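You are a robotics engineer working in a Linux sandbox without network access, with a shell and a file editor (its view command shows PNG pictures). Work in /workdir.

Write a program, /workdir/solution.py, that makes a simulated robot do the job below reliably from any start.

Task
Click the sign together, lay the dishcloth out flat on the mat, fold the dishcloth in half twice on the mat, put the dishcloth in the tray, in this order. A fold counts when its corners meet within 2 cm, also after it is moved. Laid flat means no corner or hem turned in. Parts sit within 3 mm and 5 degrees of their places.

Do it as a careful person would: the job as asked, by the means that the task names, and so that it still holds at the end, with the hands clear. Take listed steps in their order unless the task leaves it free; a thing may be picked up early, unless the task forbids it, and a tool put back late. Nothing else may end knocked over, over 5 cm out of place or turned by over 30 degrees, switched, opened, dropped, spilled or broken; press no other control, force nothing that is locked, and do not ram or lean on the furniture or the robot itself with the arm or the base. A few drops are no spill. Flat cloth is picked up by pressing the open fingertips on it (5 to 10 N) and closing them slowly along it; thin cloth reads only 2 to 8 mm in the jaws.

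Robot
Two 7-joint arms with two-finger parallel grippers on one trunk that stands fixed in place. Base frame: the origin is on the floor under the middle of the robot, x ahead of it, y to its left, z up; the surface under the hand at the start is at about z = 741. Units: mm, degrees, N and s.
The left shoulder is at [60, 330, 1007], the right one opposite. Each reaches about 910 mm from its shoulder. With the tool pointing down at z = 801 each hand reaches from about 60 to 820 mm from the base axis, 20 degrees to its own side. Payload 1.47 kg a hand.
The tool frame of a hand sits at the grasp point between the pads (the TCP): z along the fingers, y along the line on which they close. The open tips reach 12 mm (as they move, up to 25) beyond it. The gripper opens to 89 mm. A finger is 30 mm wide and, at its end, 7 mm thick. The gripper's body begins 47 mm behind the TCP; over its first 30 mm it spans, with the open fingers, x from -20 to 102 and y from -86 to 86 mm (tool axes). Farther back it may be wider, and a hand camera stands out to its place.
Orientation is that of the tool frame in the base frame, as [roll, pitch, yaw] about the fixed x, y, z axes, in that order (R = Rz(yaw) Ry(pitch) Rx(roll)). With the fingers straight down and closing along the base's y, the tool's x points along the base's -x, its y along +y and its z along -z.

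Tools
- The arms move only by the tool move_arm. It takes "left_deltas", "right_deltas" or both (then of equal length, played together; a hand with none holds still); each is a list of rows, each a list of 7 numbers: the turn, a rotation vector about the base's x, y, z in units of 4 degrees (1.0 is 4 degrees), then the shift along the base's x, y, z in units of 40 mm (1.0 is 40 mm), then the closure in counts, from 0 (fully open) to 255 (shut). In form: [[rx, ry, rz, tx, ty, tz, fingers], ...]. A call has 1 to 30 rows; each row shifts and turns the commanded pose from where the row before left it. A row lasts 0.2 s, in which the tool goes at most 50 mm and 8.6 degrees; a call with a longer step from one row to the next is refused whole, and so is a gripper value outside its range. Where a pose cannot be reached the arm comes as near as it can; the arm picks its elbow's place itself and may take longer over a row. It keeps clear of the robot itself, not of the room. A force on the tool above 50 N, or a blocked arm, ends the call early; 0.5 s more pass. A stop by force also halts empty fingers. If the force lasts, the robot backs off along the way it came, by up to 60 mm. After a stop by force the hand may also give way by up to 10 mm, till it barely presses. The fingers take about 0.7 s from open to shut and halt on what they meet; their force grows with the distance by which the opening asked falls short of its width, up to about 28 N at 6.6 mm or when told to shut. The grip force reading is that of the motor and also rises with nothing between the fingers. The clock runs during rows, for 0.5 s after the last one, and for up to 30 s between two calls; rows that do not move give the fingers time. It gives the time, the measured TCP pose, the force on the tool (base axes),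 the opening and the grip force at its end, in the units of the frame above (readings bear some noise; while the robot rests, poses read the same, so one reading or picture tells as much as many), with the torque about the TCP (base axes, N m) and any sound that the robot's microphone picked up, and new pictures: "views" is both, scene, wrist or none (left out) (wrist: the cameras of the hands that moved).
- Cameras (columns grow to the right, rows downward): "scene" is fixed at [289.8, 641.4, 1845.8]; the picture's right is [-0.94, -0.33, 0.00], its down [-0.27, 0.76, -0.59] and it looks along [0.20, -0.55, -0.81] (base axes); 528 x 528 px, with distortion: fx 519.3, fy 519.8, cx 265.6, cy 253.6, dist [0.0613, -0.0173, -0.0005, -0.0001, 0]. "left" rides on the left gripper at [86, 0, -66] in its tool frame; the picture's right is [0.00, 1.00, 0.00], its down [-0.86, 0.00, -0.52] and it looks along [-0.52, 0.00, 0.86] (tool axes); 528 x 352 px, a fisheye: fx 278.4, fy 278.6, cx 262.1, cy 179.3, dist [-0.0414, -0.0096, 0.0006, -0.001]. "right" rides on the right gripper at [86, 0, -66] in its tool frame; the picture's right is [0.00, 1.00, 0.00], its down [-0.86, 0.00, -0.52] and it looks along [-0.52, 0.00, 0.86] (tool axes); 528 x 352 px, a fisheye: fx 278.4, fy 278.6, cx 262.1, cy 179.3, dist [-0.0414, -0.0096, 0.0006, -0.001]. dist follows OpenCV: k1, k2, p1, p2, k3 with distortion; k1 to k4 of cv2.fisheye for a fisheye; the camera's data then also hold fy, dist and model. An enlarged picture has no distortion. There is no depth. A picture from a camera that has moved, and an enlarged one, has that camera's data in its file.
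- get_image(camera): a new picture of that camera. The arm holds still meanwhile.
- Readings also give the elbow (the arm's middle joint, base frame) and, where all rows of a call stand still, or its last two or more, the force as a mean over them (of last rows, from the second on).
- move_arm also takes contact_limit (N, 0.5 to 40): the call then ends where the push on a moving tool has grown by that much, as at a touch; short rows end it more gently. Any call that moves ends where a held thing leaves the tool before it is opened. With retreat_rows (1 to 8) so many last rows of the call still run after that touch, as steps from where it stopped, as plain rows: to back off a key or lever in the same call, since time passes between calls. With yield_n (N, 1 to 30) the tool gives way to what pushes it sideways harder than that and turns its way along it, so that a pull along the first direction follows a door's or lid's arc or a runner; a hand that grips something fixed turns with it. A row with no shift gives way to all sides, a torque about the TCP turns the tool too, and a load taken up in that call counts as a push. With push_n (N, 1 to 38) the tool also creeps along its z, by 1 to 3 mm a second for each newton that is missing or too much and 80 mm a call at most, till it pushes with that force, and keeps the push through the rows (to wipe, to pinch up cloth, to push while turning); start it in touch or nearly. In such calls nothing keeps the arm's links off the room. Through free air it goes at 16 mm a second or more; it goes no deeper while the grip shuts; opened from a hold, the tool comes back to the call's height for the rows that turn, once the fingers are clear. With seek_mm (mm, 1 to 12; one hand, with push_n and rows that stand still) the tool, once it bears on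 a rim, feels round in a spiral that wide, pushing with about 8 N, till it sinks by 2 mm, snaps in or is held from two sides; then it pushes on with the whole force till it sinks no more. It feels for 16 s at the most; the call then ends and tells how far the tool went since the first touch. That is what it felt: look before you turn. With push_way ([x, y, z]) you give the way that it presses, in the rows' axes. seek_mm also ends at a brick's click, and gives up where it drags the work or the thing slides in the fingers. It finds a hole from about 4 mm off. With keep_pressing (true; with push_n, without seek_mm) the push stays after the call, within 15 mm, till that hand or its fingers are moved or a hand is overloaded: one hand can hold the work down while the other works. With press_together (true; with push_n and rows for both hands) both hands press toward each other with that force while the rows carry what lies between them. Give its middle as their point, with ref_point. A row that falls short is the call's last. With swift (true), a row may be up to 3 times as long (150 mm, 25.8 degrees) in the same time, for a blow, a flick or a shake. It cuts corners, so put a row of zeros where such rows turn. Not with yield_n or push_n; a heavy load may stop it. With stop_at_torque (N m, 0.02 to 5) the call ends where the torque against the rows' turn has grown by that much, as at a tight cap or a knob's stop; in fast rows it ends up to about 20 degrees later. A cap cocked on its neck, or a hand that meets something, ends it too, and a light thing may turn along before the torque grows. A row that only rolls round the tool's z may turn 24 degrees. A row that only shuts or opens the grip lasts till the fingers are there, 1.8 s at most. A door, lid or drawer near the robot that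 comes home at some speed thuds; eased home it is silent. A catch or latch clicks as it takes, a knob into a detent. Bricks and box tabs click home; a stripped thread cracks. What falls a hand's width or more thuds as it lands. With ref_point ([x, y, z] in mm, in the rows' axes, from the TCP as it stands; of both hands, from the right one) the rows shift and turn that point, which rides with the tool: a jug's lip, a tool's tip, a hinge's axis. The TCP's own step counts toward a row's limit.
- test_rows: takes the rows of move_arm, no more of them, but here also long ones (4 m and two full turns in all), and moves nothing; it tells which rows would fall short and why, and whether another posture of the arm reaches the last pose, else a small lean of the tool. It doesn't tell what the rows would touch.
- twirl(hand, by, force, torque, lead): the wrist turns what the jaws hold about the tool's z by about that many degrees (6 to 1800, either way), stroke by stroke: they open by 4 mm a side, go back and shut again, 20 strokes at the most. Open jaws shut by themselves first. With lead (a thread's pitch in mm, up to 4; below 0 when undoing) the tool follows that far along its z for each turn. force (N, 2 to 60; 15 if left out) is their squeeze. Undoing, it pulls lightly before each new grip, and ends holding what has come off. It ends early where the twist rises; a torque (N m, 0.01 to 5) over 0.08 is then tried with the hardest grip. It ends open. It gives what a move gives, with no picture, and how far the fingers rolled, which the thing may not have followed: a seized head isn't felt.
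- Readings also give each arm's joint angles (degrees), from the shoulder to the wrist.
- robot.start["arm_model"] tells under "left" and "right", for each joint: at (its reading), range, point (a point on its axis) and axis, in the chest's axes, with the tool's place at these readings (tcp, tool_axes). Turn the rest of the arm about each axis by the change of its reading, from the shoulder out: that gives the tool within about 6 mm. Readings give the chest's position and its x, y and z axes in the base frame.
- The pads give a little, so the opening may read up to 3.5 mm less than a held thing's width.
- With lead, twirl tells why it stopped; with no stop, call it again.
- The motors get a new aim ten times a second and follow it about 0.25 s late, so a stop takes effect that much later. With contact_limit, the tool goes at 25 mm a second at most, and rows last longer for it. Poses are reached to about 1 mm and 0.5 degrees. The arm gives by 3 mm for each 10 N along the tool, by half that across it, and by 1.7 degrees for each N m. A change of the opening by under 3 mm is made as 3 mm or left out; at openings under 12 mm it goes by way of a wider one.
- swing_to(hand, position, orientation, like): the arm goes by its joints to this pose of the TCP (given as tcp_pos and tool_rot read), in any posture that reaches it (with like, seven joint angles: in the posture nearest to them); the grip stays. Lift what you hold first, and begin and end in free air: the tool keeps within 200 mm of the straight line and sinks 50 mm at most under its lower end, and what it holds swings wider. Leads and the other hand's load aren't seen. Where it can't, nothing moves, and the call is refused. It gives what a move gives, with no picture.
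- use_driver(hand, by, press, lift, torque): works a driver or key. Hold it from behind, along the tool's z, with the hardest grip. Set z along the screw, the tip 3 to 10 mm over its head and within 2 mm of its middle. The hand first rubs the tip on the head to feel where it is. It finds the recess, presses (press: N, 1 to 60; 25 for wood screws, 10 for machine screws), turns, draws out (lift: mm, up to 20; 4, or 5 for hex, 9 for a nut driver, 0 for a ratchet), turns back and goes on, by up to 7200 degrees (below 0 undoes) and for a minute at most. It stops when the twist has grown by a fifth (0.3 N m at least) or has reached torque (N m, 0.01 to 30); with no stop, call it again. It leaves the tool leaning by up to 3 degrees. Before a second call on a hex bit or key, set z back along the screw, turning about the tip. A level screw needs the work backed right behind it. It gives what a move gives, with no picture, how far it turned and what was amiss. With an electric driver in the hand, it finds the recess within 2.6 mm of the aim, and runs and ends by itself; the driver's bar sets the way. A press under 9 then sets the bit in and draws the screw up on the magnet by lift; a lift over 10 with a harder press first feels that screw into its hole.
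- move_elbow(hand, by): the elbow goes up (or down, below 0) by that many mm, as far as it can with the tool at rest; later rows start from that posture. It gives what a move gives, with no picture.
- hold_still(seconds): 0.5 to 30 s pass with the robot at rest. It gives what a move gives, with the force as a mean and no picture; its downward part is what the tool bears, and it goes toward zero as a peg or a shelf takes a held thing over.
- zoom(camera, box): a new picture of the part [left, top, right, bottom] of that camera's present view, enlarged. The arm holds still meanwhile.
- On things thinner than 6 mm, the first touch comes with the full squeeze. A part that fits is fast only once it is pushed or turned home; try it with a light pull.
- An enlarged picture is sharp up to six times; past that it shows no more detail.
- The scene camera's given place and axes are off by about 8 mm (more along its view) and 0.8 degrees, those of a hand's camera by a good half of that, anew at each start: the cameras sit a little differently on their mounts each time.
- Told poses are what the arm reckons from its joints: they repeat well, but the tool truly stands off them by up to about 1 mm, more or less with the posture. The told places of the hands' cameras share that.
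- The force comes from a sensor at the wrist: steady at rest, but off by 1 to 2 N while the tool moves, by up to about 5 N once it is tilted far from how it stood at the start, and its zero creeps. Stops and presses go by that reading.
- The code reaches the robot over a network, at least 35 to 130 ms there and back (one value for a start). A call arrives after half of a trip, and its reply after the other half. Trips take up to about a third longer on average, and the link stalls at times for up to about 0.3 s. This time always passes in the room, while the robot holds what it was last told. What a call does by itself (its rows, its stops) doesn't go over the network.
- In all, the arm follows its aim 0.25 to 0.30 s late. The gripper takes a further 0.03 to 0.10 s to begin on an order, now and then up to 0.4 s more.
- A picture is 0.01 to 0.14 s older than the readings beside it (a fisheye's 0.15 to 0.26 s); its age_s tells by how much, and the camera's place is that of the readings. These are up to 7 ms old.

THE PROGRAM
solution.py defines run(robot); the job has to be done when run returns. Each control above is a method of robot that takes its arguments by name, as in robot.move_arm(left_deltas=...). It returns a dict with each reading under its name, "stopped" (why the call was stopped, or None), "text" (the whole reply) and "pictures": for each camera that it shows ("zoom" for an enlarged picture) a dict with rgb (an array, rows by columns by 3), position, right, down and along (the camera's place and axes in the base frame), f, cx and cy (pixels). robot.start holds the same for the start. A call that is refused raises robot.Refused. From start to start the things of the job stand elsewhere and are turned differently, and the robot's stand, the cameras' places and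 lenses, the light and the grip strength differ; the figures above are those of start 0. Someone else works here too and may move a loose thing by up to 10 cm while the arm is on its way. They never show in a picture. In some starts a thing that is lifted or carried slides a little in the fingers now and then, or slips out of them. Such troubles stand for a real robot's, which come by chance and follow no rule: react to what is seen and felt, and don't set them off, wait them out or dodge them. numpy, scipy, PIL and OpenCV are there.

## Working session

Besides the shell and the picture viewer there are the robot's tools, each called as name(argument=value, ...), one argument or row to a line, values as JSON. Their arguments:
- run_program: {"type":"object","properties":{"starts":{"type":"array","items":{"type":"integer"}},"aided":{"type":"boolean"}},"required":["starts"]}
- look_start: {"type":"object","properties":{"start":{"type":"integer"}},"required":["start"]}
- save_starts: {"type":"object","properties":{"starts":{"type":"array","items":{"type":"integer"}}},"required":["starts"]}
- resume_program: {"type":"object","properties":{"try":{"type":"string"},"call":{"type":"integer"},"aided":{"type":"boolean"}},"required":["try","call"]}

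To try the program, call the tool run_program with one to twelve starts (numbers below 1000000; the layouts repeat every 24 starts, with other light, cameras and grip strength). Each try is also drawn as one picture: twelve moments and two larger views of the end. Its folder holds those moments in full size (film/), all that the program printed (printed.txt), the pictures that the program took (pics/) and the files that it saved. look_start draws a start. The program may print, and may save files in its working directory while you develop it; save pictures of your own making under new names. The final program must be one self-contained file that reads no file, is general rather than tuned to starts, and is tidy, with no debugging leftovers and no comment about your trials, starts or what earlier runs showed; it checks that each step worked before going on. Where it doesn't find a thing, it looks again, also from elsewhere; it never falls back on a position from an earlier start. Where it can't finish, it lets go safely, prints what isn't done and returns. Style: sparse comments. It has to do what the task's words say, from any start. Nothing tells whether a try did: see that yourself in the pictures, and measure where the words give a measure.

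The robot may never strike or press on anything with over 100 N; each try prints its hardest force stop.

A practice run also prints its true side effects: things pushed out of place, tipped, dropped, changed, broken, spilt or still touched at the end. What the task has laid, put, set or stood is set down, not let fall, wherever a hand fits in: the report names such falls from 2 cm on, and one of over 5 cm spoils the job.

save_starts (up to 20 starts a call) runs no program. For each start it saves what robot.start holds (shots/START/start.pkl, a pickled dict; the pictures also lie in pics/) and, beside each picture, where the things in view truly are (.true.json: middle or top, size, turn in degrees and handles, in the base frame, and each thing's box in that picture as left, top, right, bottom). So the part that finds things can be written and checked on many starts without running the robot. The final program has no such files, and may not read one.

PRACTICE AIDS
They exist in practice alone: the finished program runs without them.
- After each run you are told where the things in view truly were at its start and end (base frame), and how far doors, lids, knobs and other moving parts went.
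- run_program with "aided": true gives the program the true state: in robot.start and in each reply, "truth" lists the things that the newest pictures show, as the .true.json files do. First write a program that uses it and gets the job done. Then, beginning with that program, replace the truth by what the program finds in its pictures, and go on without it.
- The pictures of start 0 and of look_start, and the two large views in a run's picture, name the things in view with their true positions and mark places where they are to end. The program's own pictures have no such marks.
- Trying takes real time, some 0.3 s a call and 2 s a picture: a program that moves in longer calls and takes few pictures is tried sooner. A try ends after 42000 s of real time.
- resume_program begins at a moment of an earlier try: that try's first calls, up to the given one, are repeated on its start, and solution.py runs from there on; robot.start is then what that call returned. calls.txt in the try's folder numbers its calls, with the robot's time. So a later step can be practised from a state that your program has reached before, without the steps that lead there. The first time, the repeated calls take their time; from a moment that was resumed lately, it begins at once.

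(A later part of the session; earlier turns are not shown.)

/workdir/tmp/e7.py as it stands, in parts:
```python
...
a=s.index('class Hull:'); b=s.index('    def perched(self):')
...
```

```bash
cd /workdir && cat runs/158_start175/printed.txt && wc -l runs/158_start175/log.txt && tail -70 runs/158_start175/log.txt | cut -c1-260; cat src/h_cloth.py
```

```text
Trying again: the right arm was stopped: stopped (right hand): the held thing left the tool; the commanded pose is now the measured one.
Trying again: the post slipped out of the fingers.
Trying again: the right arm was stopped: stopped (right hand): the held thing left the tool; the commanded pose is now the measured one.
Trying again: the frame slipped out of the fingers.
Trying again: swing_to was refused: it found no way there; nothing moved.
Trying again: swing_to was refused: it found no way there; nothing moved.
Trying again: stopped in row 14 (left hand): the force on the tool passed its limit at 63 N (the readings are from after the stop); the commanded pose is now the measured one.
Stopped: it failed three times.
Not done: laying the cloth out; folding the cloth; putting the cloth in the tray.
172 runs/158_start175/log.txt
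#326   meas m97 frame sup 0.62 [615.3  49.7 840.9] d [ 0.1 -0.  -0.2] [0.2 0.5 0.1]
#326   meas m99 card sup 1.00 [615.8  50.2 909. ] d [0. 0. 0.] [ 0. -0. -0.]
#326   meas m100 foot sup 0.72 [615.2  49.8 751.9] d [0.  0.1 0. ] [ 0.  0. -0.]
#331 card 0 0 left [ 0.32 -0.12 -1.74] [-0.1  0.3  2.4]
#332       [-0.5  0.1  0.1] [0.2 0.  5.5]  
#333       [-0.4  0.1  0.1] [-0.3  0.2  9.1]  
#334       [-0.3  0.1  0. ] [-0.3  0.2 12.9]  
#344   meas m101 foot sup 0.66 [616.1  48.3 752.1] d [ 0.9 -1.5  0.2] [-0.   0.   0.1]
#344   meas m102 card sup 0.99 [616.2  48.  857.6] d [-0.1 -0.2 -2.8] [-1.4 -0.   0.1]
#344 check card 0.99 -2.8
#355 cover [[-178,590,0],[-217,324,-62],[112,189,1],[202,455,0]]
#355 cover m0.88 a0.90 yaw -20 at [-30,386] warp 4 err 49 w [285,285]
#370 near cloth clip 35.0 False
#370  rec m109 clip True [1.   1.   1.   0.19 0.19 0.13] [521. 324. 755.]
#374 near cloth clip 36.0 False
#374  rec m115 clip True [1.   1.   1.   0.14 0.1  0.13] [521. 324. 755.]
#374 PLAN clip left True
#378   meas m115 clip sup 0.95 [520.8 323.7 754.9] d [-0.1 -0.2  0. ] [-0.  -0.  -0.1]
#392   meas m116 clip sup 0.99 [616.   49.7 943.6] d [ 0.3  0.2 -1.3] [ 0.2 -0.1 -0.1]
#394   meas m118 foot sup 0.63 [615.5  49.8 751.9] d [ 0.3 -0.   0. ] [ 0. -0. -0.]
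#396   meas m120 card sup 1.00 [614.7  49.7 859.1] d [-1.1  0.  -1.1] [-0.1 -0.3  0.7]
#396   meas m122 clip sup 0.98 [616.   49.7 943.6] d [ 0. -0. -0.] [ 0. -0. -0.]
#396   meas m123 foot sup 0.75 [615.5  49.8 751.9] d [-0.  0.  0.] [-0.  0.  0.]
#401 clip 0 0 left [0.71 0.07 7.54] [ 0.  -0.5  1.1]
#402       [-1.1  0.5 -0.3] [ 0.5 -1.1  4.1]  
#403       [-0.6  0.5 -0.5] [ 0.1 -0.1  8.6]  
#404       [-0.4  0.2 -0.9] [ 0.8  1.1 12.4]  
#405       [-0.4 -0.1 -2.2] [ 0.2 -0.2 14.6]  
#406       [-0.3  0.3 -3.4] [ 0.  -0.7 16.2]  
#407       [-0.4  0.1 -6.1] [ 0.4  0.  17.7]  
#408       [-0.9  0.2 -6.8] [ 0.1 -0.1 21.2]  
#409       [-0.4  0.2 -7.3] [ 0.6 -0.3 25.3]  
#410       [-0.6  0.4 -7.3] [ 0.5 -0.5 28.1]  
#411       [ 0.1  0.2 -7.4] [-0.2  0.3 32.7]  
#412       [ 0.1  0.1 -7.4] [ 0.3  0.4 36.9]  
#413       [ 0.7  0.2 -7.6] [-0.4  0.3 41.5]  
#423   meas m124 foot sup 0.68 [616.6  48.4 751.9] d [ 1.1 -1.4  0.1] [0.  0.  0.2]
#423   meas m125 clip sup 0.85 [615.9  48.7 893.9] d [-0.1  0.4 -0.1] [ 0.1 -0.  -0. ]
#423 check clip 0.85 -0.1
#424 SIGN frame[0,0,842] card[0,1,860] clip[1,0,895] post[0,-32,790] post[0,32,790]
#435 open [[-208,322,-149],[-197,586,-62],[116,456,0],[27,189,1]]
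#435 open m0.66 a0.68 yaw -18 at [-116,384] warp 3 err 143 w [282,283]
#435 slide [(3.2, '[160,-60,24]'), (24.4, '[25,-114,28]')]
#457 open [[9,-166,1],[-220,-1,-4],[-137,209,1],[142,193,1]]
#457 open m0.58 a0.76 yaw -4 at [-62,68] warp 63 err 175 w [282,210]
#457 slide [(0.3, '[160,-105,24]'), (7.2, '[-75,-105,24]')]
#483 open [[73,-146,1],[-161,171,1],[104,262,0],[197,61,0]]
#483 open m0.52 a0.74 yaw 124 at [54,70] warp 52 err 116 w [250,193]
#483 slide [(6.1, '[165,-10,24]'), (25.0, '[25,-105,24]')]
#506 open [[35,-177,1],[-129,176,1],[95,239,0],[35,-177,1]]
#506 open m0.36 a0.64 yaw 2 at [-76,50] warp 34 err 153 w [282,335]
#506 slide [(0.3, '[160,-105,24]'), (7.7, '[-75,-105,24]')]
#514 FAILED swing_to was refused: it found no way there; nothing moved < call _logged swing swing go
#515 FAILED swing_to was refused: it found no way there; nothing moved < call _logged swing swing swing
#527 open [[35,-177,1],[-129,176,1],[95,239,0],[35,-177,1]]
#527 open m0.36 a0.64 yaw 2 at [-76,50] warp 32 err 153 w [282,334]
#527 slide [(0.3, '[160,-105,24]'), (7.8, '[-75,-105,24]')]
#535 FAILED swing_to was refused: it found no way there; nothing moved < call _logged swing swing go
#535 FAILED swing_to was refused: it found no way there; nothing moved < call _logged swing swing swing
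#547 open [[35,-177,1],[-129,176,1],[95,239,0],[35,-177,1]]
#547 open m0.36 a0.64 yaw 2 at [-76,50] warp 35 err 153 w [282,337]
#547 slide [(0.3, '[160,-105,24]'), (7.9, '[-75,-105,24]')]
#573 open [[197,71,0],[-143,101,1],[24,326,0],[197,71,0]]
#573 open m0.27 a0.53 yaw -20 at [112,136] warp 55 err 147 w [248,282]
#573 slide [(2.6, '[160,-105,24]'), (16.8, '[-55,-114,28]')]
#600 open [[54,-204,1],[-157,-20,1],[-157,-20,1],[95,150,1]]
#600 open m0.27 a0.55 yaw 34 at [96,4] warp 46 err 121 w [262,282]
#600 slide [(6.5, '[125,-105,24]'), (7.5, '[-75,-105,24]')]
#611 STOP stopped in row 14 (left hand): the force on the tool passed its limit at 63 N (the readings are from after the stop); the commanded pose is now the me ('l', [530.9, -68.2, 765.1], [-177.1, -2.3, -85.6], [-1.0, 1.0, 5.5], [0.14, 0.14, -0.03], [39.0, 4
#611 FAILED stopped in row 14 (left hand): the force on the tool passed its limit at 63 N (the readings are from after the stop); the commanded pose is now the measured one < together slide swing_round lay_out first_fold


# ---------------------------------------------------------------- seeing the cloth

OPEN, HALF, QUARTER = (400, 282), (400, 141), (200, 141)
CORNERS = np.array([(-1, -1), (1, -1), (1, 1), (-1, 1)])


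class Cloth:
    """The cloth's outline as a rectangle of the given size; x runs along it, to the left or away from the robot."""

    def __init__(self, chart, size):
        fabric, ground = chart.layer("cloth", MAT + 1), sum(chart.layer(shade, MAT + 1) for shade in ("mat", "table", "tray"))
        ground = np.minimum(ground, 1)
        mask = largest(grown(grown(grown(fabric > 0.5, 3), -8), 5))
        self.size, self.area = np.array(size, float), mask.sum() * CELL ** 2
        self.match, self.p, self.yaw = chart.slab(np.float32(mask) - ground, size, range(-44, 136, 4))
        fall = np.dstack(np.gradient(cv2.GaussianBlur(np.float32(mask), (0, 0), 1.5)))
        rim = mask & ~grown(mask, -CELL) & grown(ground > 0.5, 8)
        self.rim = (chart.grid[rim] - unit(fall[rim] + 1e-9) * CELL / 2 - self.p[:2]) @ self.R[:2, :2]
        self.corners = np.array([self.point(self.corner(signs)) for signs in CORNERS])

    R = property(lambda self: turn(Z, self.yaw))
    widths = property(lambda self: norm(self.corners[[0, 1]] - self.corners[[3, 2]]))

    @property
    def warp(self):
        """How far the worst corner lies from that of a true rectangle."""
        ideal, seen = (CORNERS * self.size / 2) @ (1, 1j), (self.corners - self.corners.mean(0)) @ (1, 1j, 0)
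        return np.abs(seen - ideal * np.exp(1j * np.angle(np.vdot(ideal, seen)))).max()

    def is_neat(self, match=0.88):
        return self.match > match and 0.9 < self.area / self.size.prod() < 1.15

    def point(self, local):
        return at(self.p + self.R[:, :2] @ local, MAT)

    def edge(self, axis, sign, place, reach=40):
        """Where the outline crosses this axis on this side, at a place along the other axis."""
        across, along = self.rim[:, axis], self.rim[:, 1 - axis]
        near = ((np.abs(across - sign * self.size[axis] / 2) < 25) & (np.abs(along - place) < reach)
                & (np.abs(along) < self.size[1 - axis] / 2 - 14))
        if near.sum() < 8:
            return sign * self.size[axis] / 2
        return least_squares(lambda v: v[0] + v[1] * (along[near] - place) - across[near],
                             (np.median(across[near]), 0), loss="soft_l1").x[0]

    def end(self, sign):
        """The middle of one end of the folded cloth, reckoned from the crease."""
        across = self.edge(1, 1, sign * (self.size[0] / 2 - 35)) - 70
        return self.point((self.edge(0, sign, across, 25), across))

    def corner(self, signs):
        return np.array([self.edge(axis, signs[axis], signs[1 - axis] * self.size[1 - axis] / 2, 90) for axis in (0, 1)])


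def look_down(hand, place):
    """A list with a wide picture of this place from above; it is empty if the hand cannot get there."""
    spots = hand.eye.vantages(place, (0, hand.outward(place)), (31, 40, 50), (400,), 12)
    hand.grip(89)
    for spot in sorted(spots, key=lambda spot: spot[3] + 10 * spot[1][2, 2] + 4 * abs(spot[1][1, 0]))[:2]:
        with contextlib.suppress(Failed):
            hand.go(*spot[:3])
            return [hand.eye.wide()]
    return []


def bare_chart(rig, views, rightmost=-np.inf):
    if not views:
        raise Failed("no camera can be brought over the cloth")
    chart = Chart(views, np.maximum(rig.low - 12, (-np.inf, rightmost)), rig.high)
    mask_known(rig, chart)
    return chart


def see_cloth(rig, centre, size):
    """Measures the cloth in a picture by each hand."""
    views = []
    for hand in rig.hands:
        hand.other.park()
        views += look_down(hand, centre + Y * hand.sign * size[0] / 5)
    return Cloth(bare_chart(rig, views), size)


# ---------------------------------------------------------------- laying the cloth out

Stance = collections.namedtuple("Stance", "cost hand track posture bodies")


def lead(R):
    """The way back from a touch: straight up, or along the tool if that leans far."""
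    return np.where(R[..., 2:, 2] < -0.9, Z, -R[..., 2])


def stances(hand, tracks, opening, drawbacks=0, marks=7, ignore=(), least=4):
    """Those tracks of poses that the arm can follow, the easiest first."""
    marks = np.linspace(0, len(tracks[0]) - 1, marks).astype(int)
    p, R = (np.array([[track[i][k] for track in tracks] for i in marks]) for k in (0, 1))
    first, worst = hand.chain.postures(p[0] + lead(R[0]) * 60, R[0])
    q, bodies = first, []
    for pose in zip(p, R):
        q, strain = hand.chain.solve(*pose, q, relax=6)
        worst = np.maximum(worst, strain)
        bodies.append(hand.body(q, opening))
    bodies = np.stack(bodies, 1)
    gap = hand.rig.clearance(np.concatenate([hand.body(first, opening)[:, None], bodies], 1), ignore, floor=False).min(1)
    cost = worst + np.maximum(0, 25 - gap) / 3 + drawbacks
    return [Stance(cost[i], hand, tracks[i], first[i], bodies[i]) for i in cost.argsort() if worst[i] < 15 and gap[i] > least]


def easiest(choices):
    if not choices:
        raise Failed("the hand cannot reach the cloth")
    return min(choices, key=lambda stance: stance.cost)


def best_pair(lefts, rights, apart=45):
    """The easiest two stances in which the arms keep apart."""
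    for pair in sorted(itertools.product(lefts, rights), key=lambda pair: pair[0].cost + pair[1].cost)[:1500]:
        a, b = (stance.bodies[:, stance.bodies[0, :, 3] > 10] for stance in pair)
        if (norm(a[:, :, None, :3] - b[:, None, :, :3]) - a[:, :, None, 3] - b[:, None, :, 3]).min() > apart:
            return pair
    raise Failed("the hands cannot reach the cloth")


def together(hands, tracks, **options):
    """Plays the tracks to their ends; cloth that merely brushes past open fingers is no reason to stop."""
    rig = hands[0].rig
    while tracks[0]:
        stopped = rig.play(dict(zip(hands, tracks)), **options)
        if stopped and ("left the tool" not in stopped or all(track[0][2] is None and hand.opening == 0
                                                              for hand, track in zip(hands, tracks))):
            raise Failed(stopped)
        tracks = [track[max(1, rig.rows_played - 2 * bool(stopped)):] for track in tracks]


def approach(chosen, opening):
    """Brings the hands to just above the beginnings of their tracks."""
    hands = [stance.hand for stance in chosen]
    order = sorted(chosen, key=lambda stance: stance.hand.sign * stance.track[0][0][1])
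    order[0].hand.other.park()
    for stance in order:
        p, R = stance.track[0]
        stance.hand.grip(opening)
        stance.hand.go(p + lead(R) * 60, R, stance.posture)
    together(hands, [[(stance.track[0][0] + lead(stance.track[0][1]) * back, None, None) for back in (40, 22, 10, 5, 5)] for stance in chosen])
    return hands


def rise(hands, way=Z):
    together(hands, [[(hand.aim_p + way * back, None, None) for back in (8, 20, 40, 65, 90)] for hand in hands])


def pressings(hand, way, places):
    """Stances for pressing on one of these places of the cloth (along, across, drawback) as it goes its way."""
    tracks, drawbacks = [], []
    for (along, across, drawback), spin, tilt in itertools.product(places, range(0, 360, 45), (0, 22)):
        tips = [at(pose, MAT) + turn(Z, pose[2]) @ (along, across, 0) for pose in way]
        tools = [tool(pose[2] + spin, tilt) for pose in way]
        if min(p[0] for p in tips) > hand.rig.low[0] + 36:
            tracks.append([(p - R[:, 2] * tip(45) + Z * 15 * sin(tilt), R) for p, R in zip(tips, tools)])
            drawbacks.append(drawback + tilt / 3)
    return stances(hand, tracks, 45, np.array(drawbacks)) if tracks else []


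def slide(chosen, opening=45):
    """Draws what lies under the fingertips along."""
    hands = approach(chosen, opening)
    press = dict(push_n=6, push_way=[0, 0, -1])
    together(hands, [[(None, None, None)] * 5 for _ in hands], **press)
    together(hands, [[(at(p, stance.hand.aim_p[2]), R, None) for p, R in stance.track] for stance in chosen], **press)
    rise(hands, lead(hands[0].aim_R))


def uncover(rig):
    """Draws the cloth back from the parts, as far as it can hang over the table's edge without sliding off."""
    if rig.uncovered:
        return
    cloth = see_cloth(rig, rig.mat[0] + Y * 350, OPEN)
    report(rig, cloth, 'cover')  #dbg
    far = (cloth.corners[1] + cloth.corners[2]) / 2
    pull = min(85, far[0] - rig.low[0] - 250)
    if pull > 20 and abs(cloth.yaw) < 40:
        way = np.linspace(at(cloth.p, cloth.yaw), at(cloth.p - X * pull, cloth.yaw), 8)
        choices = []
        for hand in rig.hands:
            sides = hand.sign * np.array([105, 75, 45])
            alongs = (rig.low[0] + 42 + pull - cloth.p[0] + sides * sin(cloth.yaw)) / cos(cloth.yaw)
            choices.append(pressings(hand, way, list(zip(alongs, sides, (0, 2, 5)))))
        slide(best_pair(*choices))
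    rig.uncovered = True
    for part in rig.parts:
        part.confirmed &= norm(part.p - far) > 220


def way_round(cloth, centre, yaw):
    """Poses (x, y, yaw) that swing the cloth round its far corner, which first draws back from what stands behind."""
    corner = np.array([200, -141, 0])
    start, end = cloth.p + cloth.R @ corner, centre + turn(Z, yaw) @ corner
    way = []
    for t in np.linspace(0, 1, 2 + int((7 * abs(yaw - cloth.yaw) + norm(end - start)) / 18)):
        shares = (min(1, 2.5 * t), t * t, 0) if start[0] > end[0] else (min(1, 2.5 * t), t, 0)
        now = cloth.yaw + (yaw - cloth.yaw) * t
        way.append(at(start + (end - start) * shares - turn(Z, now) @ corner, now))
    return way


def swing_round(rig, cloth, centre, yaw):
    way = way_round(cloth, centre, yaw)
    pair = best_pair(pressings(rig.left, way, [(160, -105, 0), (125, -105, 3), (160, -60, 3), (165, -10, 6)]),
                     pressings(rig.right, way, [(along, -105, along / 15 + 11) for along in range(-135, 70, 20)]))
    dbg('slide', [(float(s.cost.round(1)), fmt((s.track[0][0] - cloth.p) @ cloth.R)) for s in pair])  #dbg
    slide(pair)


def draw_corners(rig, cloth, pairs, shifts, yaw):
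    """Shifts two corners at once, each under one hand; the first pair that the hands can reach is taken."""
    R = turn(Z, yaw)[:, :2]
    begins = cloth.corners - CORNERS * 36 @ R.T
    ways = [np.linspace(at(begin, yaw), at(begin + R @ shift, yaw), 8) for begin, shift in zip(begins, shifts)]
    for pair in pairs:
        with contextlib.suppress(Failed):
            chosen = best_pair(*(pressings(hand, ways[i], [(0, 0, 0)]) for hand, i in zip(rig.hands, pair)))
            dbg('draw', pair, fmt(shifts), [float(s.cost.round(1)) for s in chosen])  #dbg
            break
    else:
        raise Failed("the hands cannot reach the cloth's corners")
    slide(chosen)


def square_up(rig, cloth, centre, yaw):
    """Draws the two corners of one long edge to their places, which pulls the rest straight."""
    misses = CORNERS * OPEN / 2 - ((cloth.corners - centre) @ turn(Z, yaw))[:, :2]
    pairs = sorted(((1, 0), (2, 3)), key=lambda pair: -sum(norm(misses[i]) + misses[i, 1] * CORNERS[i, 1] for i in pair))
    draw_corners(rig, cloth, pairs, misses + CORNERS * (2, 0), yaw)


def widen(rig, cloth):
    """Pulls the narrower end taut, which draws a pleat out."""
    pairs = ((0, 3), (3, 0)) if cloth.widths[0] < cloth.widths[1] else ((1, 2), (2, 1))
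    draw_corners(rig, cloth, pairs, CORNERS * (0, (OPEN[1] - cloth.widths.min()) / 2 + 10), cloth.yaw)


def lay_out(rig, place):
    centre, yaw = rig.mat
    hem = centre + np.linspace((-141, -200, 10), (141, -200, 10), 9)
    goal = centre + Y * np.clip(35 - rig.tray.distance(hem).min(), 0, 14)
    for step, warp in enumerate((6, 6, 6, 6, 7, 7, 8, 10, 12)):
        cloth = see_cloth(rig, place, OPEN)
        report(rig, cloth, 'open')  #dbg
        on_mat = (np.abs((cloth.corners - centre) @ turn(Z, yaw))[:, :2] < (160, 226)).all()
        if on_mat and cloth.warp < warp:
            return cloth
        if norm(cloth.p - goal) > 45 or abs(cloth.yaw - yaw - 90) > 12:
            swing_round(rig, cloth, goal, yaw + 90)
        elif step % 2 == 0 and cloth.widths.min() < 270:
            widen(rig, cloth)
        else:
            square_up(rig, cloth, goal, yaw + 90)
        place = centre
    raise Hopeless("the cloth could not be laid out on the mat")
```

View /workdir/runs/158_start175/film.png

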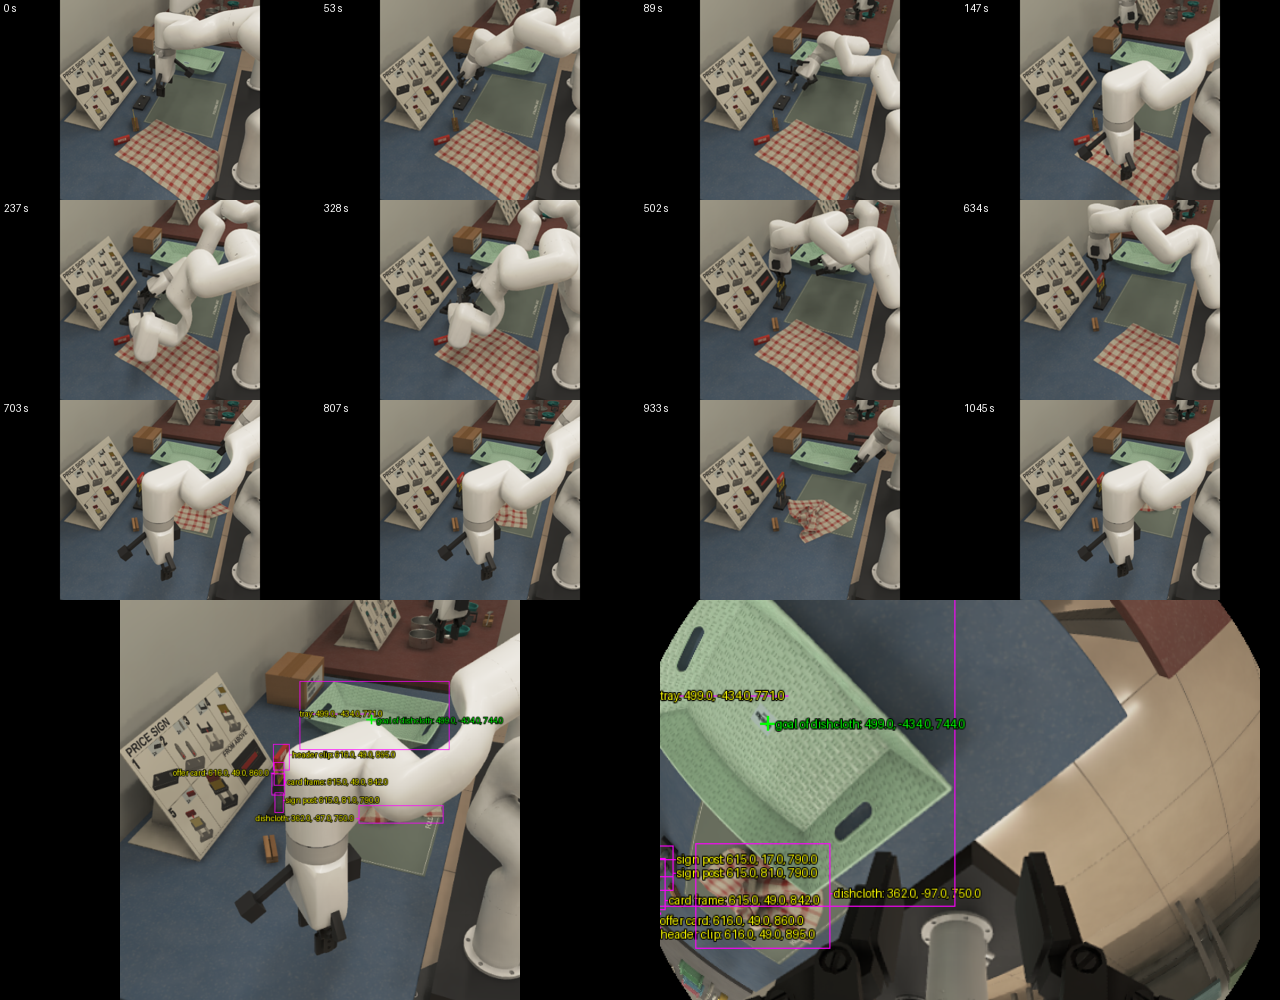

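```bash
cd /workdir && cat pk.sh; ls runs/158_start175/pics | grep -E "^(3[4-9]|4|5|6)" | grep png | tr '\n' ' '; ls runs/158_start175 | grep -v "^m" | tr '\n' ' '; grep -n "def report" -A32 src/dbg.py
```

```text
#!/bin/bash
# pk.sh cols glob... : last matching picture(s) of each run
cd /workdir; rm -f tmp/a.png; python3 - "$@" <<'P'
import sys,glob,cv2,numpy as np
exec(open('tmp/lib.py').read().split('def save')[1].split('def closeups')[0].join(['def save','']))
cols,W,sl,pat=int(sys.argv[1]),int(sys.argv[2]),sys.argv[3],sys.argv[4]; ims=[]
for d in sys.argv[5:]:
    for f in eval('sorted(glob.glob(d+"/pics/"+pat))[%s]'%sl):
        im=np.uint8(255*(cv2.imread(f)[...,::-1]/255)**.8).copy(); cv2.putText(im,d.split('start')[-1]+' '+f.split('/')[-1][:-4],(5,22),0,.7,(255,0,255),2); ims.append(im)
save('a.png',ims,cols,W)
P
346_zoom.png 353_zoom.png 366_zoom.png 367_zoom.png 368_zoom.png 369_zoom.png 370_zoom.png 371_zoom.png 390_zoom.png 394_left.png 401_right.png 402_scene.png 417_left.png 418_zoom.png 421_left.png 422_zoom.png 426_zoom.png 440_zoom.png 441_zoom.png 442_zoom.png 443_zoom.png 444_zoom.png 445_zoom.png 473_zoom.png 474_scene.png 478_left.png 484_right.png 485_scene.png 500_left.png 507_right.png 508_scene.png 528_left.png 534_right.png 535_scene.png 551_left.png 558_right.png 559_scene.png 575_left.png 581_right.png 582_scene.png 597_left.png 603_right.png 604_scene.png 624_left.png 630_right.png 631_scene.png 651_left.png 658_right.png 659_scene.png calls.txt film film.png log.txt pics printed.txt solution.py state.pkl 88:def report(rig,cloth,tag):
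89-    C=corners_true(rig,True); M=rig.mat[0]; head='%s m%.2f a%.2f yaw %.0f'%(tag,cloth.match,cloth.area/cloth.size.prod(),cloth.yaw)
90-    if not C.any(): return dbg(head)
91-    dbg2(tag,fmt(C-M))
92-    if tag in ('open','cover'):
93-        C0=np.array(truth(rig,'dishcloth',False)[0]['own_corners']); ORDER[:]=[int(((C0-C0.mean(0))@d).argmax()) for d in ((-1,-1,0),(-1,1,0),(1,1,0),(1,-1,0))]
94-        err=max(min(norm(c[:2]-k[:2]) for k in cloth.corners) for c in C)
95-        return dbg(head,'at',fmt((cloth.p-M)[:2]),'warp %.0f err %.0f'%(cloth.warp,err),'w',fmt(cloth.widths))
96-    v=cloth.R[:,0]*np.sign(cloth.R[1,0]); u=np.cross(v,Z)*CFG['way']
97-    if tag=='strip': return dbg(head,'B-T left,right',fmt((C[0]-C[1])@np.array([u,v]).T),fmt((C[3]-C[2])@np.array([u,v]).T))
98-    dbg(head,fmt((C[[0,2,3]]-C[1])@np.array([u,v,Z]).T),'SPREAD %.0f'%spread(C))
99-def hung(rig,tag,u):
100-    C=corners_true(rig,True); w=[float(h.width) for h in rig.hands if h.opening==0]
101-    if not C.any(): return dbg(tag,w)
102-    if spread(C)>200: return dbg(tag,fmt((C[0]-C[1])@np.array([u,-Z]).T),fmt((C[3]-C[2])@np.array([u,-Z]).T),w)
103-    u=u*np.sign((truth(rig,'dishcloth',False)[0]['centre']-C.mean(0))@u); dbg(tag,fmt((C[[0,2,3]]-C[1])@np.array([u,-Z]).T),'S%.0f'%spread(C),w)
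104-def recall(robot):
105-    p=[t for t in robot.start['truth'] if t['name']=='dishcloth'][0]['centre']
106-    for n in range(24):
107-        for f in __import__('glob').glob('/workdir/shots/%d/pics/*.true.json'%n):
108-            j=__import__('json').load(open(f)); j=j if isinstance(j,list) else next(v for v in j.values() if isinstance(v,list))
109-            if any(t['name']=='dishcloth' and norm(np.subtract(t['centre'],p))<2.5 for t in j):
110-                rig=restore(robot,sorted(__import__('glob').glob('/workdir/states/%d.pkl'%(72+n)))[0]); fake_sign(rig); rig.layout=72+n; return rig
111-def keep(rig,name='state.pkl'):
112-    pickle.dump(dict(tray=(rig.tray.centre,rig.tray.R,rig.tray.half*2),mat=rig.mat,low=rig.low,high=rig.high,fixtures={k:[(b.centre,b.R,b.half*2) for b in v] for k,v in rig.fixtures.items()},parts=[(q.name,q.pose) for q in rig.parts],mounts=[h.eye.mount for h in rig.hands]),open(name,'wb'))
113-def restore(robot,path):
114-    st=pickle.load(open(path,'rb')); rig=Rig(robot); rig.mat,rig.low,rig.high=st['mat'],st['low'],st['high']
115-    rig.fixtures={k:[Box(*b) for b in v] for k,v in st['fixtures'].items()}
116-    if len(rig.fixtures['tray'])==1: rig.tray=rig.fixtures['tray'][0]
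117-    else: rig.tray=Box(*st['tray'])
118-    rig.fixtures['tray']=walls(rig.tray)
119-    rig.parts=[{'foot':Foot,'post':Post,'frame':Frame,'card':Card,'clip':Clip}[n](*pose) for n,pose in st['parts']]
120-    for h,m in zip(rig.hands,st['mounts']): h.eye.mount,h.eye.landmark=m,at(rig.parts[0].p,TABLE)
```

```bash
cd /workdir && grep -hE "^#[0-9]+ (open|cover|slide|draw) " runs/15[578]_start*/log.txt /dev/null | head -0; for d in runs/15[578]_start* runs/147_start*; do echo "$d $(grep -cE ' open m' $d/log.txt) $(grep -E ' cover m' $d/log.txt | wc -l) | $(grep -E ' open m' $d/log.txt | sed -E 's/.*open m([0-9.]+) a([0-9.]+) yaw (-?[0-9]+) at (\[[^]]*\]) warp ([0-9]+) err ([0-9]+).*/\1:\5/' | tr '\n' ' ') | $(grep -m1 ' slide ' $d/log.txt | cut -d' ' -f3-)"; done
```

```text
runs/155_start132 3 1 | 0.61:4 0.91:6 0.92:3  | [(0.2, '[160,-105,24]'), (18.9, '[-15,-114,28]')]
runs/155_start139 2 0 | 0.87:6 0.93:2  | [(0.1, '[160,-105,24]'), (11.2, '[-135,-114,28]')]
runs/155_start143 3 1 | 0.64:3 0.89:12 0.93:2  | [(6.2, '[165,-10,24]'), (8.8, '[-35,-105,24]')]
runs/155_start146 0 1 |  | 
runs/155_start148 3 0 | 0.85:6 0.85:21 0.92:2  | [(6.2, '[165,-10,24]'), (7.6, '[-55,-105,24]')]
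runs/155_start156 6 1 | 0.60:3 0.79:31 0.79:9 0.84:20 0.86:19 0.92:4  | [(0.2, '[160,-105,24]'), (20.0, '[5,-114,28]')]
runs/155_start157 4 1 | 0.68:5 0.88:13 0.87:23 0.90:5  | [(0.2, '[160,-105,24]'), (24.9, '[-15,-114,28]')]
runs/155_start158 5 1 | 0.65:2 0.81:9 0.74:16 0.86:21 0.91:6  | [(0.3, '[160,-105,24]'), (21.8, '[-1,-111,28]')]
runs/155_start159 2 1 | 0.84:5 0.93:2  | [(0.1, '[160,-105,24]'), (3.3, '[-135,-105,24]')]
runs/155_start160 3 1 | 0.67:3 0.90:8 0.93:3  | [(6.2, '[165,-10,24]'), (8.8, '[-35,-105,24]')]
runs/155_start161 2 0 | 0.77:8 0.93:2  | [(3.1, '[160,-60,24]'), (7.5, '[-75,-105,24]')]
runs/155_start162 2 0 | 0.82:6 0.93:2  | [(0.1, '[160,-105,24]'), (12.4, '[-115,-114,28]')]
runs/157_start146 3 1 | 0.61:5 0.84:26 0.91:5  | [(6.2, '[165,-10,24]'), (10.2, '[-15,-105,24]')]
runs/157_start148 3 0 | 0.85:6 0.84:19 0.93:2  | [(6.2, '[165,-10,24]'), (7.6, '[-55,-105,24]')]
runs/157_start156 6 1 | 0.59:3 0.80:10 0.74:16 0.79:15 0.86:24 0.90:5  | [(0.2, '[160,-105,24]'), (19.9, '[5,-114,28]')]
runs/157_start163 2 0 | 0.87:7 0.94:3  | [(0.1, '[160,-105,24]'), (11.2, '[-135,-114,28]')]
runs/157_start164 3 1 | 0.64:5 0.91:4 0.94:2  | [(6.2, '[165,-10,24]'), (10.5, '[-35,-105,24]')]
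runs/157_start165 2 0 | 0.88:6 0.93:6  | [(0.2, '[160,-105,24]'), (2.6, '[-135,-105,24]')]
runs/157_start166 2 0 | 0.83:7 0.95:4  | [(0.1, '[160,-105,24]'), (7.5, '[-95,-105,24]')]
runs/157_start167 3 1 | 0.64:4 0.91:5 0.94:3  | [(6.2, '[165,-10,24]'), (8.8, '[-35,-105,24]')]
runs/157_start168 0 1 |  | 
runs/157_start169 3 1 | 0.68:6 0.92:5 0.93:4  | [(6.1, '[165,-10,24]'), (7.6, '[-55,-105,24]')]
runs/157_start170 0 1 |  | 
runs/157_start171 3 1 | 0.63:5 0.85:23 0.92:2  | [(3.1, '[160,-60,24]'), (9.1, '[-35,-105,24]')]
runs/158_start146 3 1 | 0.61:4 0.87:18 0.93:3  | [(6.2, '[165,-10,24]'), (10.2, '[-15,-105,24]')]
runs/158_start168 3 1 | 0.66:3 0.83:23 0.92:3  | [(11.1, '[166,-54,28]'), (11.9, '[5,-105,24]')]
runs/158_start170 3 1 | 0.62:4 0.89:12 0.93:2  | [(6.2, '[165,-10,24]'), (10.2, '[-15,-105,24]')]
runs/158_start172 6 0 | 0.85:4 0.81:23 0.89:15 0.87:16 0.90:8 0.92:5  | [(6.2, '[165,-10,24]'), (7.6, '[-55,-105,24]')]
runs/158_start173 3 1 | 0.62:3 0.91:5 0.93:2  | [(3.2, '[160,-60,24]'), (9.4, '[-55,-105,24]')]
runs/158_start174 2 1 | 0.67:3 0.93:6  | [(0.4, '[160,-105,24]'), (17.9, '[-35,-114,28]')]
runs/158_start175 8 1 | 0.66:3 0.58:63 0.52:52 0.36:34 0.36:32 0.36:35 0.27:55 0.27:46  | [(3.2, '[160,-60,24]'), (24.4, '[25,-114,28]')]
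runs/158_start176 5 1 | 0.64:7 0.81:23 0.83:8 0.90:12 0.94:3  | [(8.6, '[166,-99,28]'), (13.6, '[5,-105,24]')]
runs/158_start177 2 0 | 0.93:6 0.93:4  | [(3.2, '[160,-60,24]'), (2.2, '[-135,-105,24]')]
runs/158_start178 2 0 | 0.84:8 0.94:3  | [(0.2, '[160,-105,24]'), (3.5, '[-115,-105,24]')]
runs/158_start179 2 0 | 0.84:5 0.93:4  | [(0.1, '[160,-105,24]'), (18.7, '[-55,-114,28]')]
runs/158_start180 7 1 | 0.59:4 0.69:73 0.78:44 0.78:16 0.88:22 0.87:18 0.91:6  | [(0.2, '[160,-105,24]'), (19.9, '[5,-114,28]')]
runs/147_start144 3 1 | 0.66:3 0.77:43 0.91:4  | [(11.1, '[166,-54,28]'), (12.0, '[5,-105,24]')]
runs/147_start145 3 1 | 0.67:5 0.91:5 0.93:4  | [(6.1, '[165,-10,24]'), (7.5, '[-55,-105,24]')]
runs/147_start146 0 1 |  | 
runs/147_start147 3 1 | 0.63:4 0.82:26 0.92:3  | [(3.1, '[160,-60,24]'), (9.0, '[-35,-105,24]')]
runs/147_start148 7 0 | 0.85:6 0.70:23 0.80:7 0.85:11 0.84:12 0.85:10 0.85:12  | [(6.2, '[165,-10,24]'), (7.6, '[-55,-105,24]')]
runs/147_start149 3 1 | 0.61:4 0.92:3 0.94:2  | [(3.2, '[160,-60,24]'), (9.4, '[-55,-105,24]')]
runs/147_start150 3 1 | 0.68:4 0.88:15 0.93:4  | [(0.1, '[160,-105,24]'), (18.0, '[-35,-114,28]')]
runs/147_start152 5 1 | 0.64:6 0.84:10 0.80:20 0.90:14 0.93:3  | [(8.6, '[166,-99,28]'), (13.6, '[5,-105,24]')]
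runs/147_start153 0 0 |  | 
runs/147_start154 2 0 | 0.85:6 0.94:4  | [(0.2, '[160,-105,24]'), (3.5, '[-115,-105,24]')]
runs/147_start155 2 0 | 0.83:5 0.93:4  | [(0.1, '[160,-105,24]'), (18.6, '[-55,-114,28]')]
runs/147_start156 0 1 |  | 
```

```bash
cd /workdir && rm -f tmp/a.png && python3 - <<'P'
import cv2,numpy as np
d='runs/158_start175/pics/'
ims=[cv2.imread(d+f+'.png') for f in ('478_left','484_right','500_left','507_right','528_left','534_right')]
d='runs/158_start180/pics/'
import glob
fs=[f for f in sorted(glob.glob(d+'*_left.png')+glob.glob(d+'*_right.png'))]
print([f.split('/')[-1] for f in fs])
rows=[np.hstack(ims[i:i+2]) for i in (0,2,4)]
cv2.imwrite('tmp/a.png',np.vstack(rows))
P
grep -E " (open|slide|draw|cover) " runs/158_start180/log.txt | cut -c1-200; grep -E " (open|slide|draw|cover) " runs/157_start156/log.txt | cut -c1-200
```

```text
['000_left.png', '000_right.png', '006_left.png', '009_left.png', '013_left.png', '020_right.png', '024_right.png', '027_right.png', '032_left.png', '100_left.png', '105_left.png', '111_right.png', '115_right.png', '119_right.png', '362_left.png', '368_right.png', '383_left.png', '401_left.png', '405_left.png', '431_right.png', '489_left.png', '495_right.png', '511_left.png', '518_right.png', '533_left.png', '540_right.png', '557_left.png', '564_right.png', '579_left.png', '585_right.png', '602_left.png', '608_right.png', '623_left.png', '629_right.png', '633_right.png', '636_right.png', '659_left.png', '664_right.png', '676_right.png', '688_right.png', '691_right.png', '695_left.png', '700_right.png', '722_left.png', '728_right.png', '750_right.png', '753_right.png']
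#328 cover [[-211,513,-34],[-212,236,-69],[125,181,1],[155,437,4]]
#328 cover m0.75 a0.78 yaw -8 at [-56,342] warp 15 err 61 w [288,265]
#450 open [[-206,237,-151],[-199,512,-117],[79,459,0],[44,181,1]]
#450 open m0.59 a0.60 yaw -6 at [-136,342] warp 4 err 145 w [282,281]
#450 slide [(0.2, '[160,-105,24]'), (19.9, '[5,-114,28]')]
#472 open [[66,-193,1],[-198,-98,0],[-136,200,1],[144,194,1]]
#472 open m0.69 a0.85 yaw 76 at [-8,34] warp 73 err 150 w [241,140]
#472 slide [(0.2, '[160,-105,24]'), (2.0, '[-135,-105,24]')]
#493 open [[-147,-186,1],[-163,149,1],[110,195,1],[130,-199,1]]
#493 open m0.78 a0.90 yaw 92 at [-4,-4] warp 44 err 27 w [275,253]
#493 draw (1, 2) [[0,-25],[0,-25],[0,25],[0,25]] [8.0, 0.0]
#516 open [[-148,-199,1],[-152,159,1],[108,201,1],[132,-192,1]]
#516 open m0.78 a0.88 yaw 92 at [-8,2] warp 16 err 42 w [284,252]
#516 draw (1, 0) [[-12,-7],[-1,-29],[3,2],[1,-8]] [0.1, 0.0]
#537 open [[-142,-204,1],[-128,182,1],[137,197,1],[138,-203,1]]
#537 open m0.88 a0.93 yaw 89 at [4,-2] warp 22 err 7 w [285,266]
#537 draw (1, 2) [[0,-18],[0,-18],[0,18],[0,18]] [8.0, 0.0]
#560 open [[-141,-205,1],[-128,186,1],[135,199,1],[139,-196,1]]
#560 open m0.87 a0.93 yaw 90 at [0,-2] warp 18 err 5 w [286,266]
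#560 draw (2, 3) [[-8,2],[0,-5],[21,12],[5,-1]] [0.0, 0.9]
#581 open [[-144,-197,1],[-142,204,1],[132,208,1],[136,-187,1]]
#581 open m0.91 a0.95 yaw 91 at [-4,10] warp 6 err 5 w [283,277]
#630 open [[4,-6,-1],[5,-2,2],[8,-12,17]] y188
#338 cover [[-211,513,-34],[-212,236,-69],[125,181,1],[155,437,4]]
#338 cover m0.75 a0.78 yaw -8 at [-54,342] warp 20 err 59 w [289,263]
#433 open [[-207,238,-149],[-197,511,-116],[81,459,0],[45,181,1]]
#433 open m0.59 a0.61 yaw -6 at [-132,342] warp 3 err 140 w [282,280]
#433 slide [(0.2, '[160,-105,24]'), (19.9, '[5,-114,28]')]
#455 open [[77,-199,1],[-194,-125,0],[-69,253,0],[145,192,1]]
#455 open m0.80 a0.89 yaw 73 at [4,30] warp 10 err 54 w [288,277]
#455 slide [(1.7, '[160,-105,24]'), (2.0, '[-135,-105,24]')]
#476 open [[-149,-180,1],[-96,220,1],[89,194,1],[132,-199,1]]
#476 open m0.74 a0.87 yaw 86 at [4,12] warp 16 err 68 w [286,283]
#476 draw (2, 3) [[-3,-5],[25,14],[-14,16],[-21,-9]] [0.0, 0.8]
#497 open [[-140,-198,1],[-115,203,1],[89,194,1],[141,-201,1]]
#497 open m0.79 a0.89 yaw 90 at [2,2] warp 15 err 54 w [286,259]
#497 draw (2, 3) [[-1,4],[22,0],[7,24],[-1,0]] [0.0, 0.8]
#518 open [[-140,-198,1],[-140,202,1],[98,206,1],[140,-192,1]]
#518 open m0.86 a0.92 yaw 92 at [-2,8] warp 24 err 7 w [284,241]
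#518 draw (1, 2) [[0,-30],[0,-30],[0,30],[0,30]] [8.0, 0.0]
#541 open [[-141,-200,1],[-154,201,1],[118,209,1],[138,-181,1]]
#541 open m0.90 a0.94 yaw 93 at [-8,10] warp 5 err 6 w [282,278]
#592 open [[5,-2,-2],[6,2,0],[8,-13,17]] y190
```

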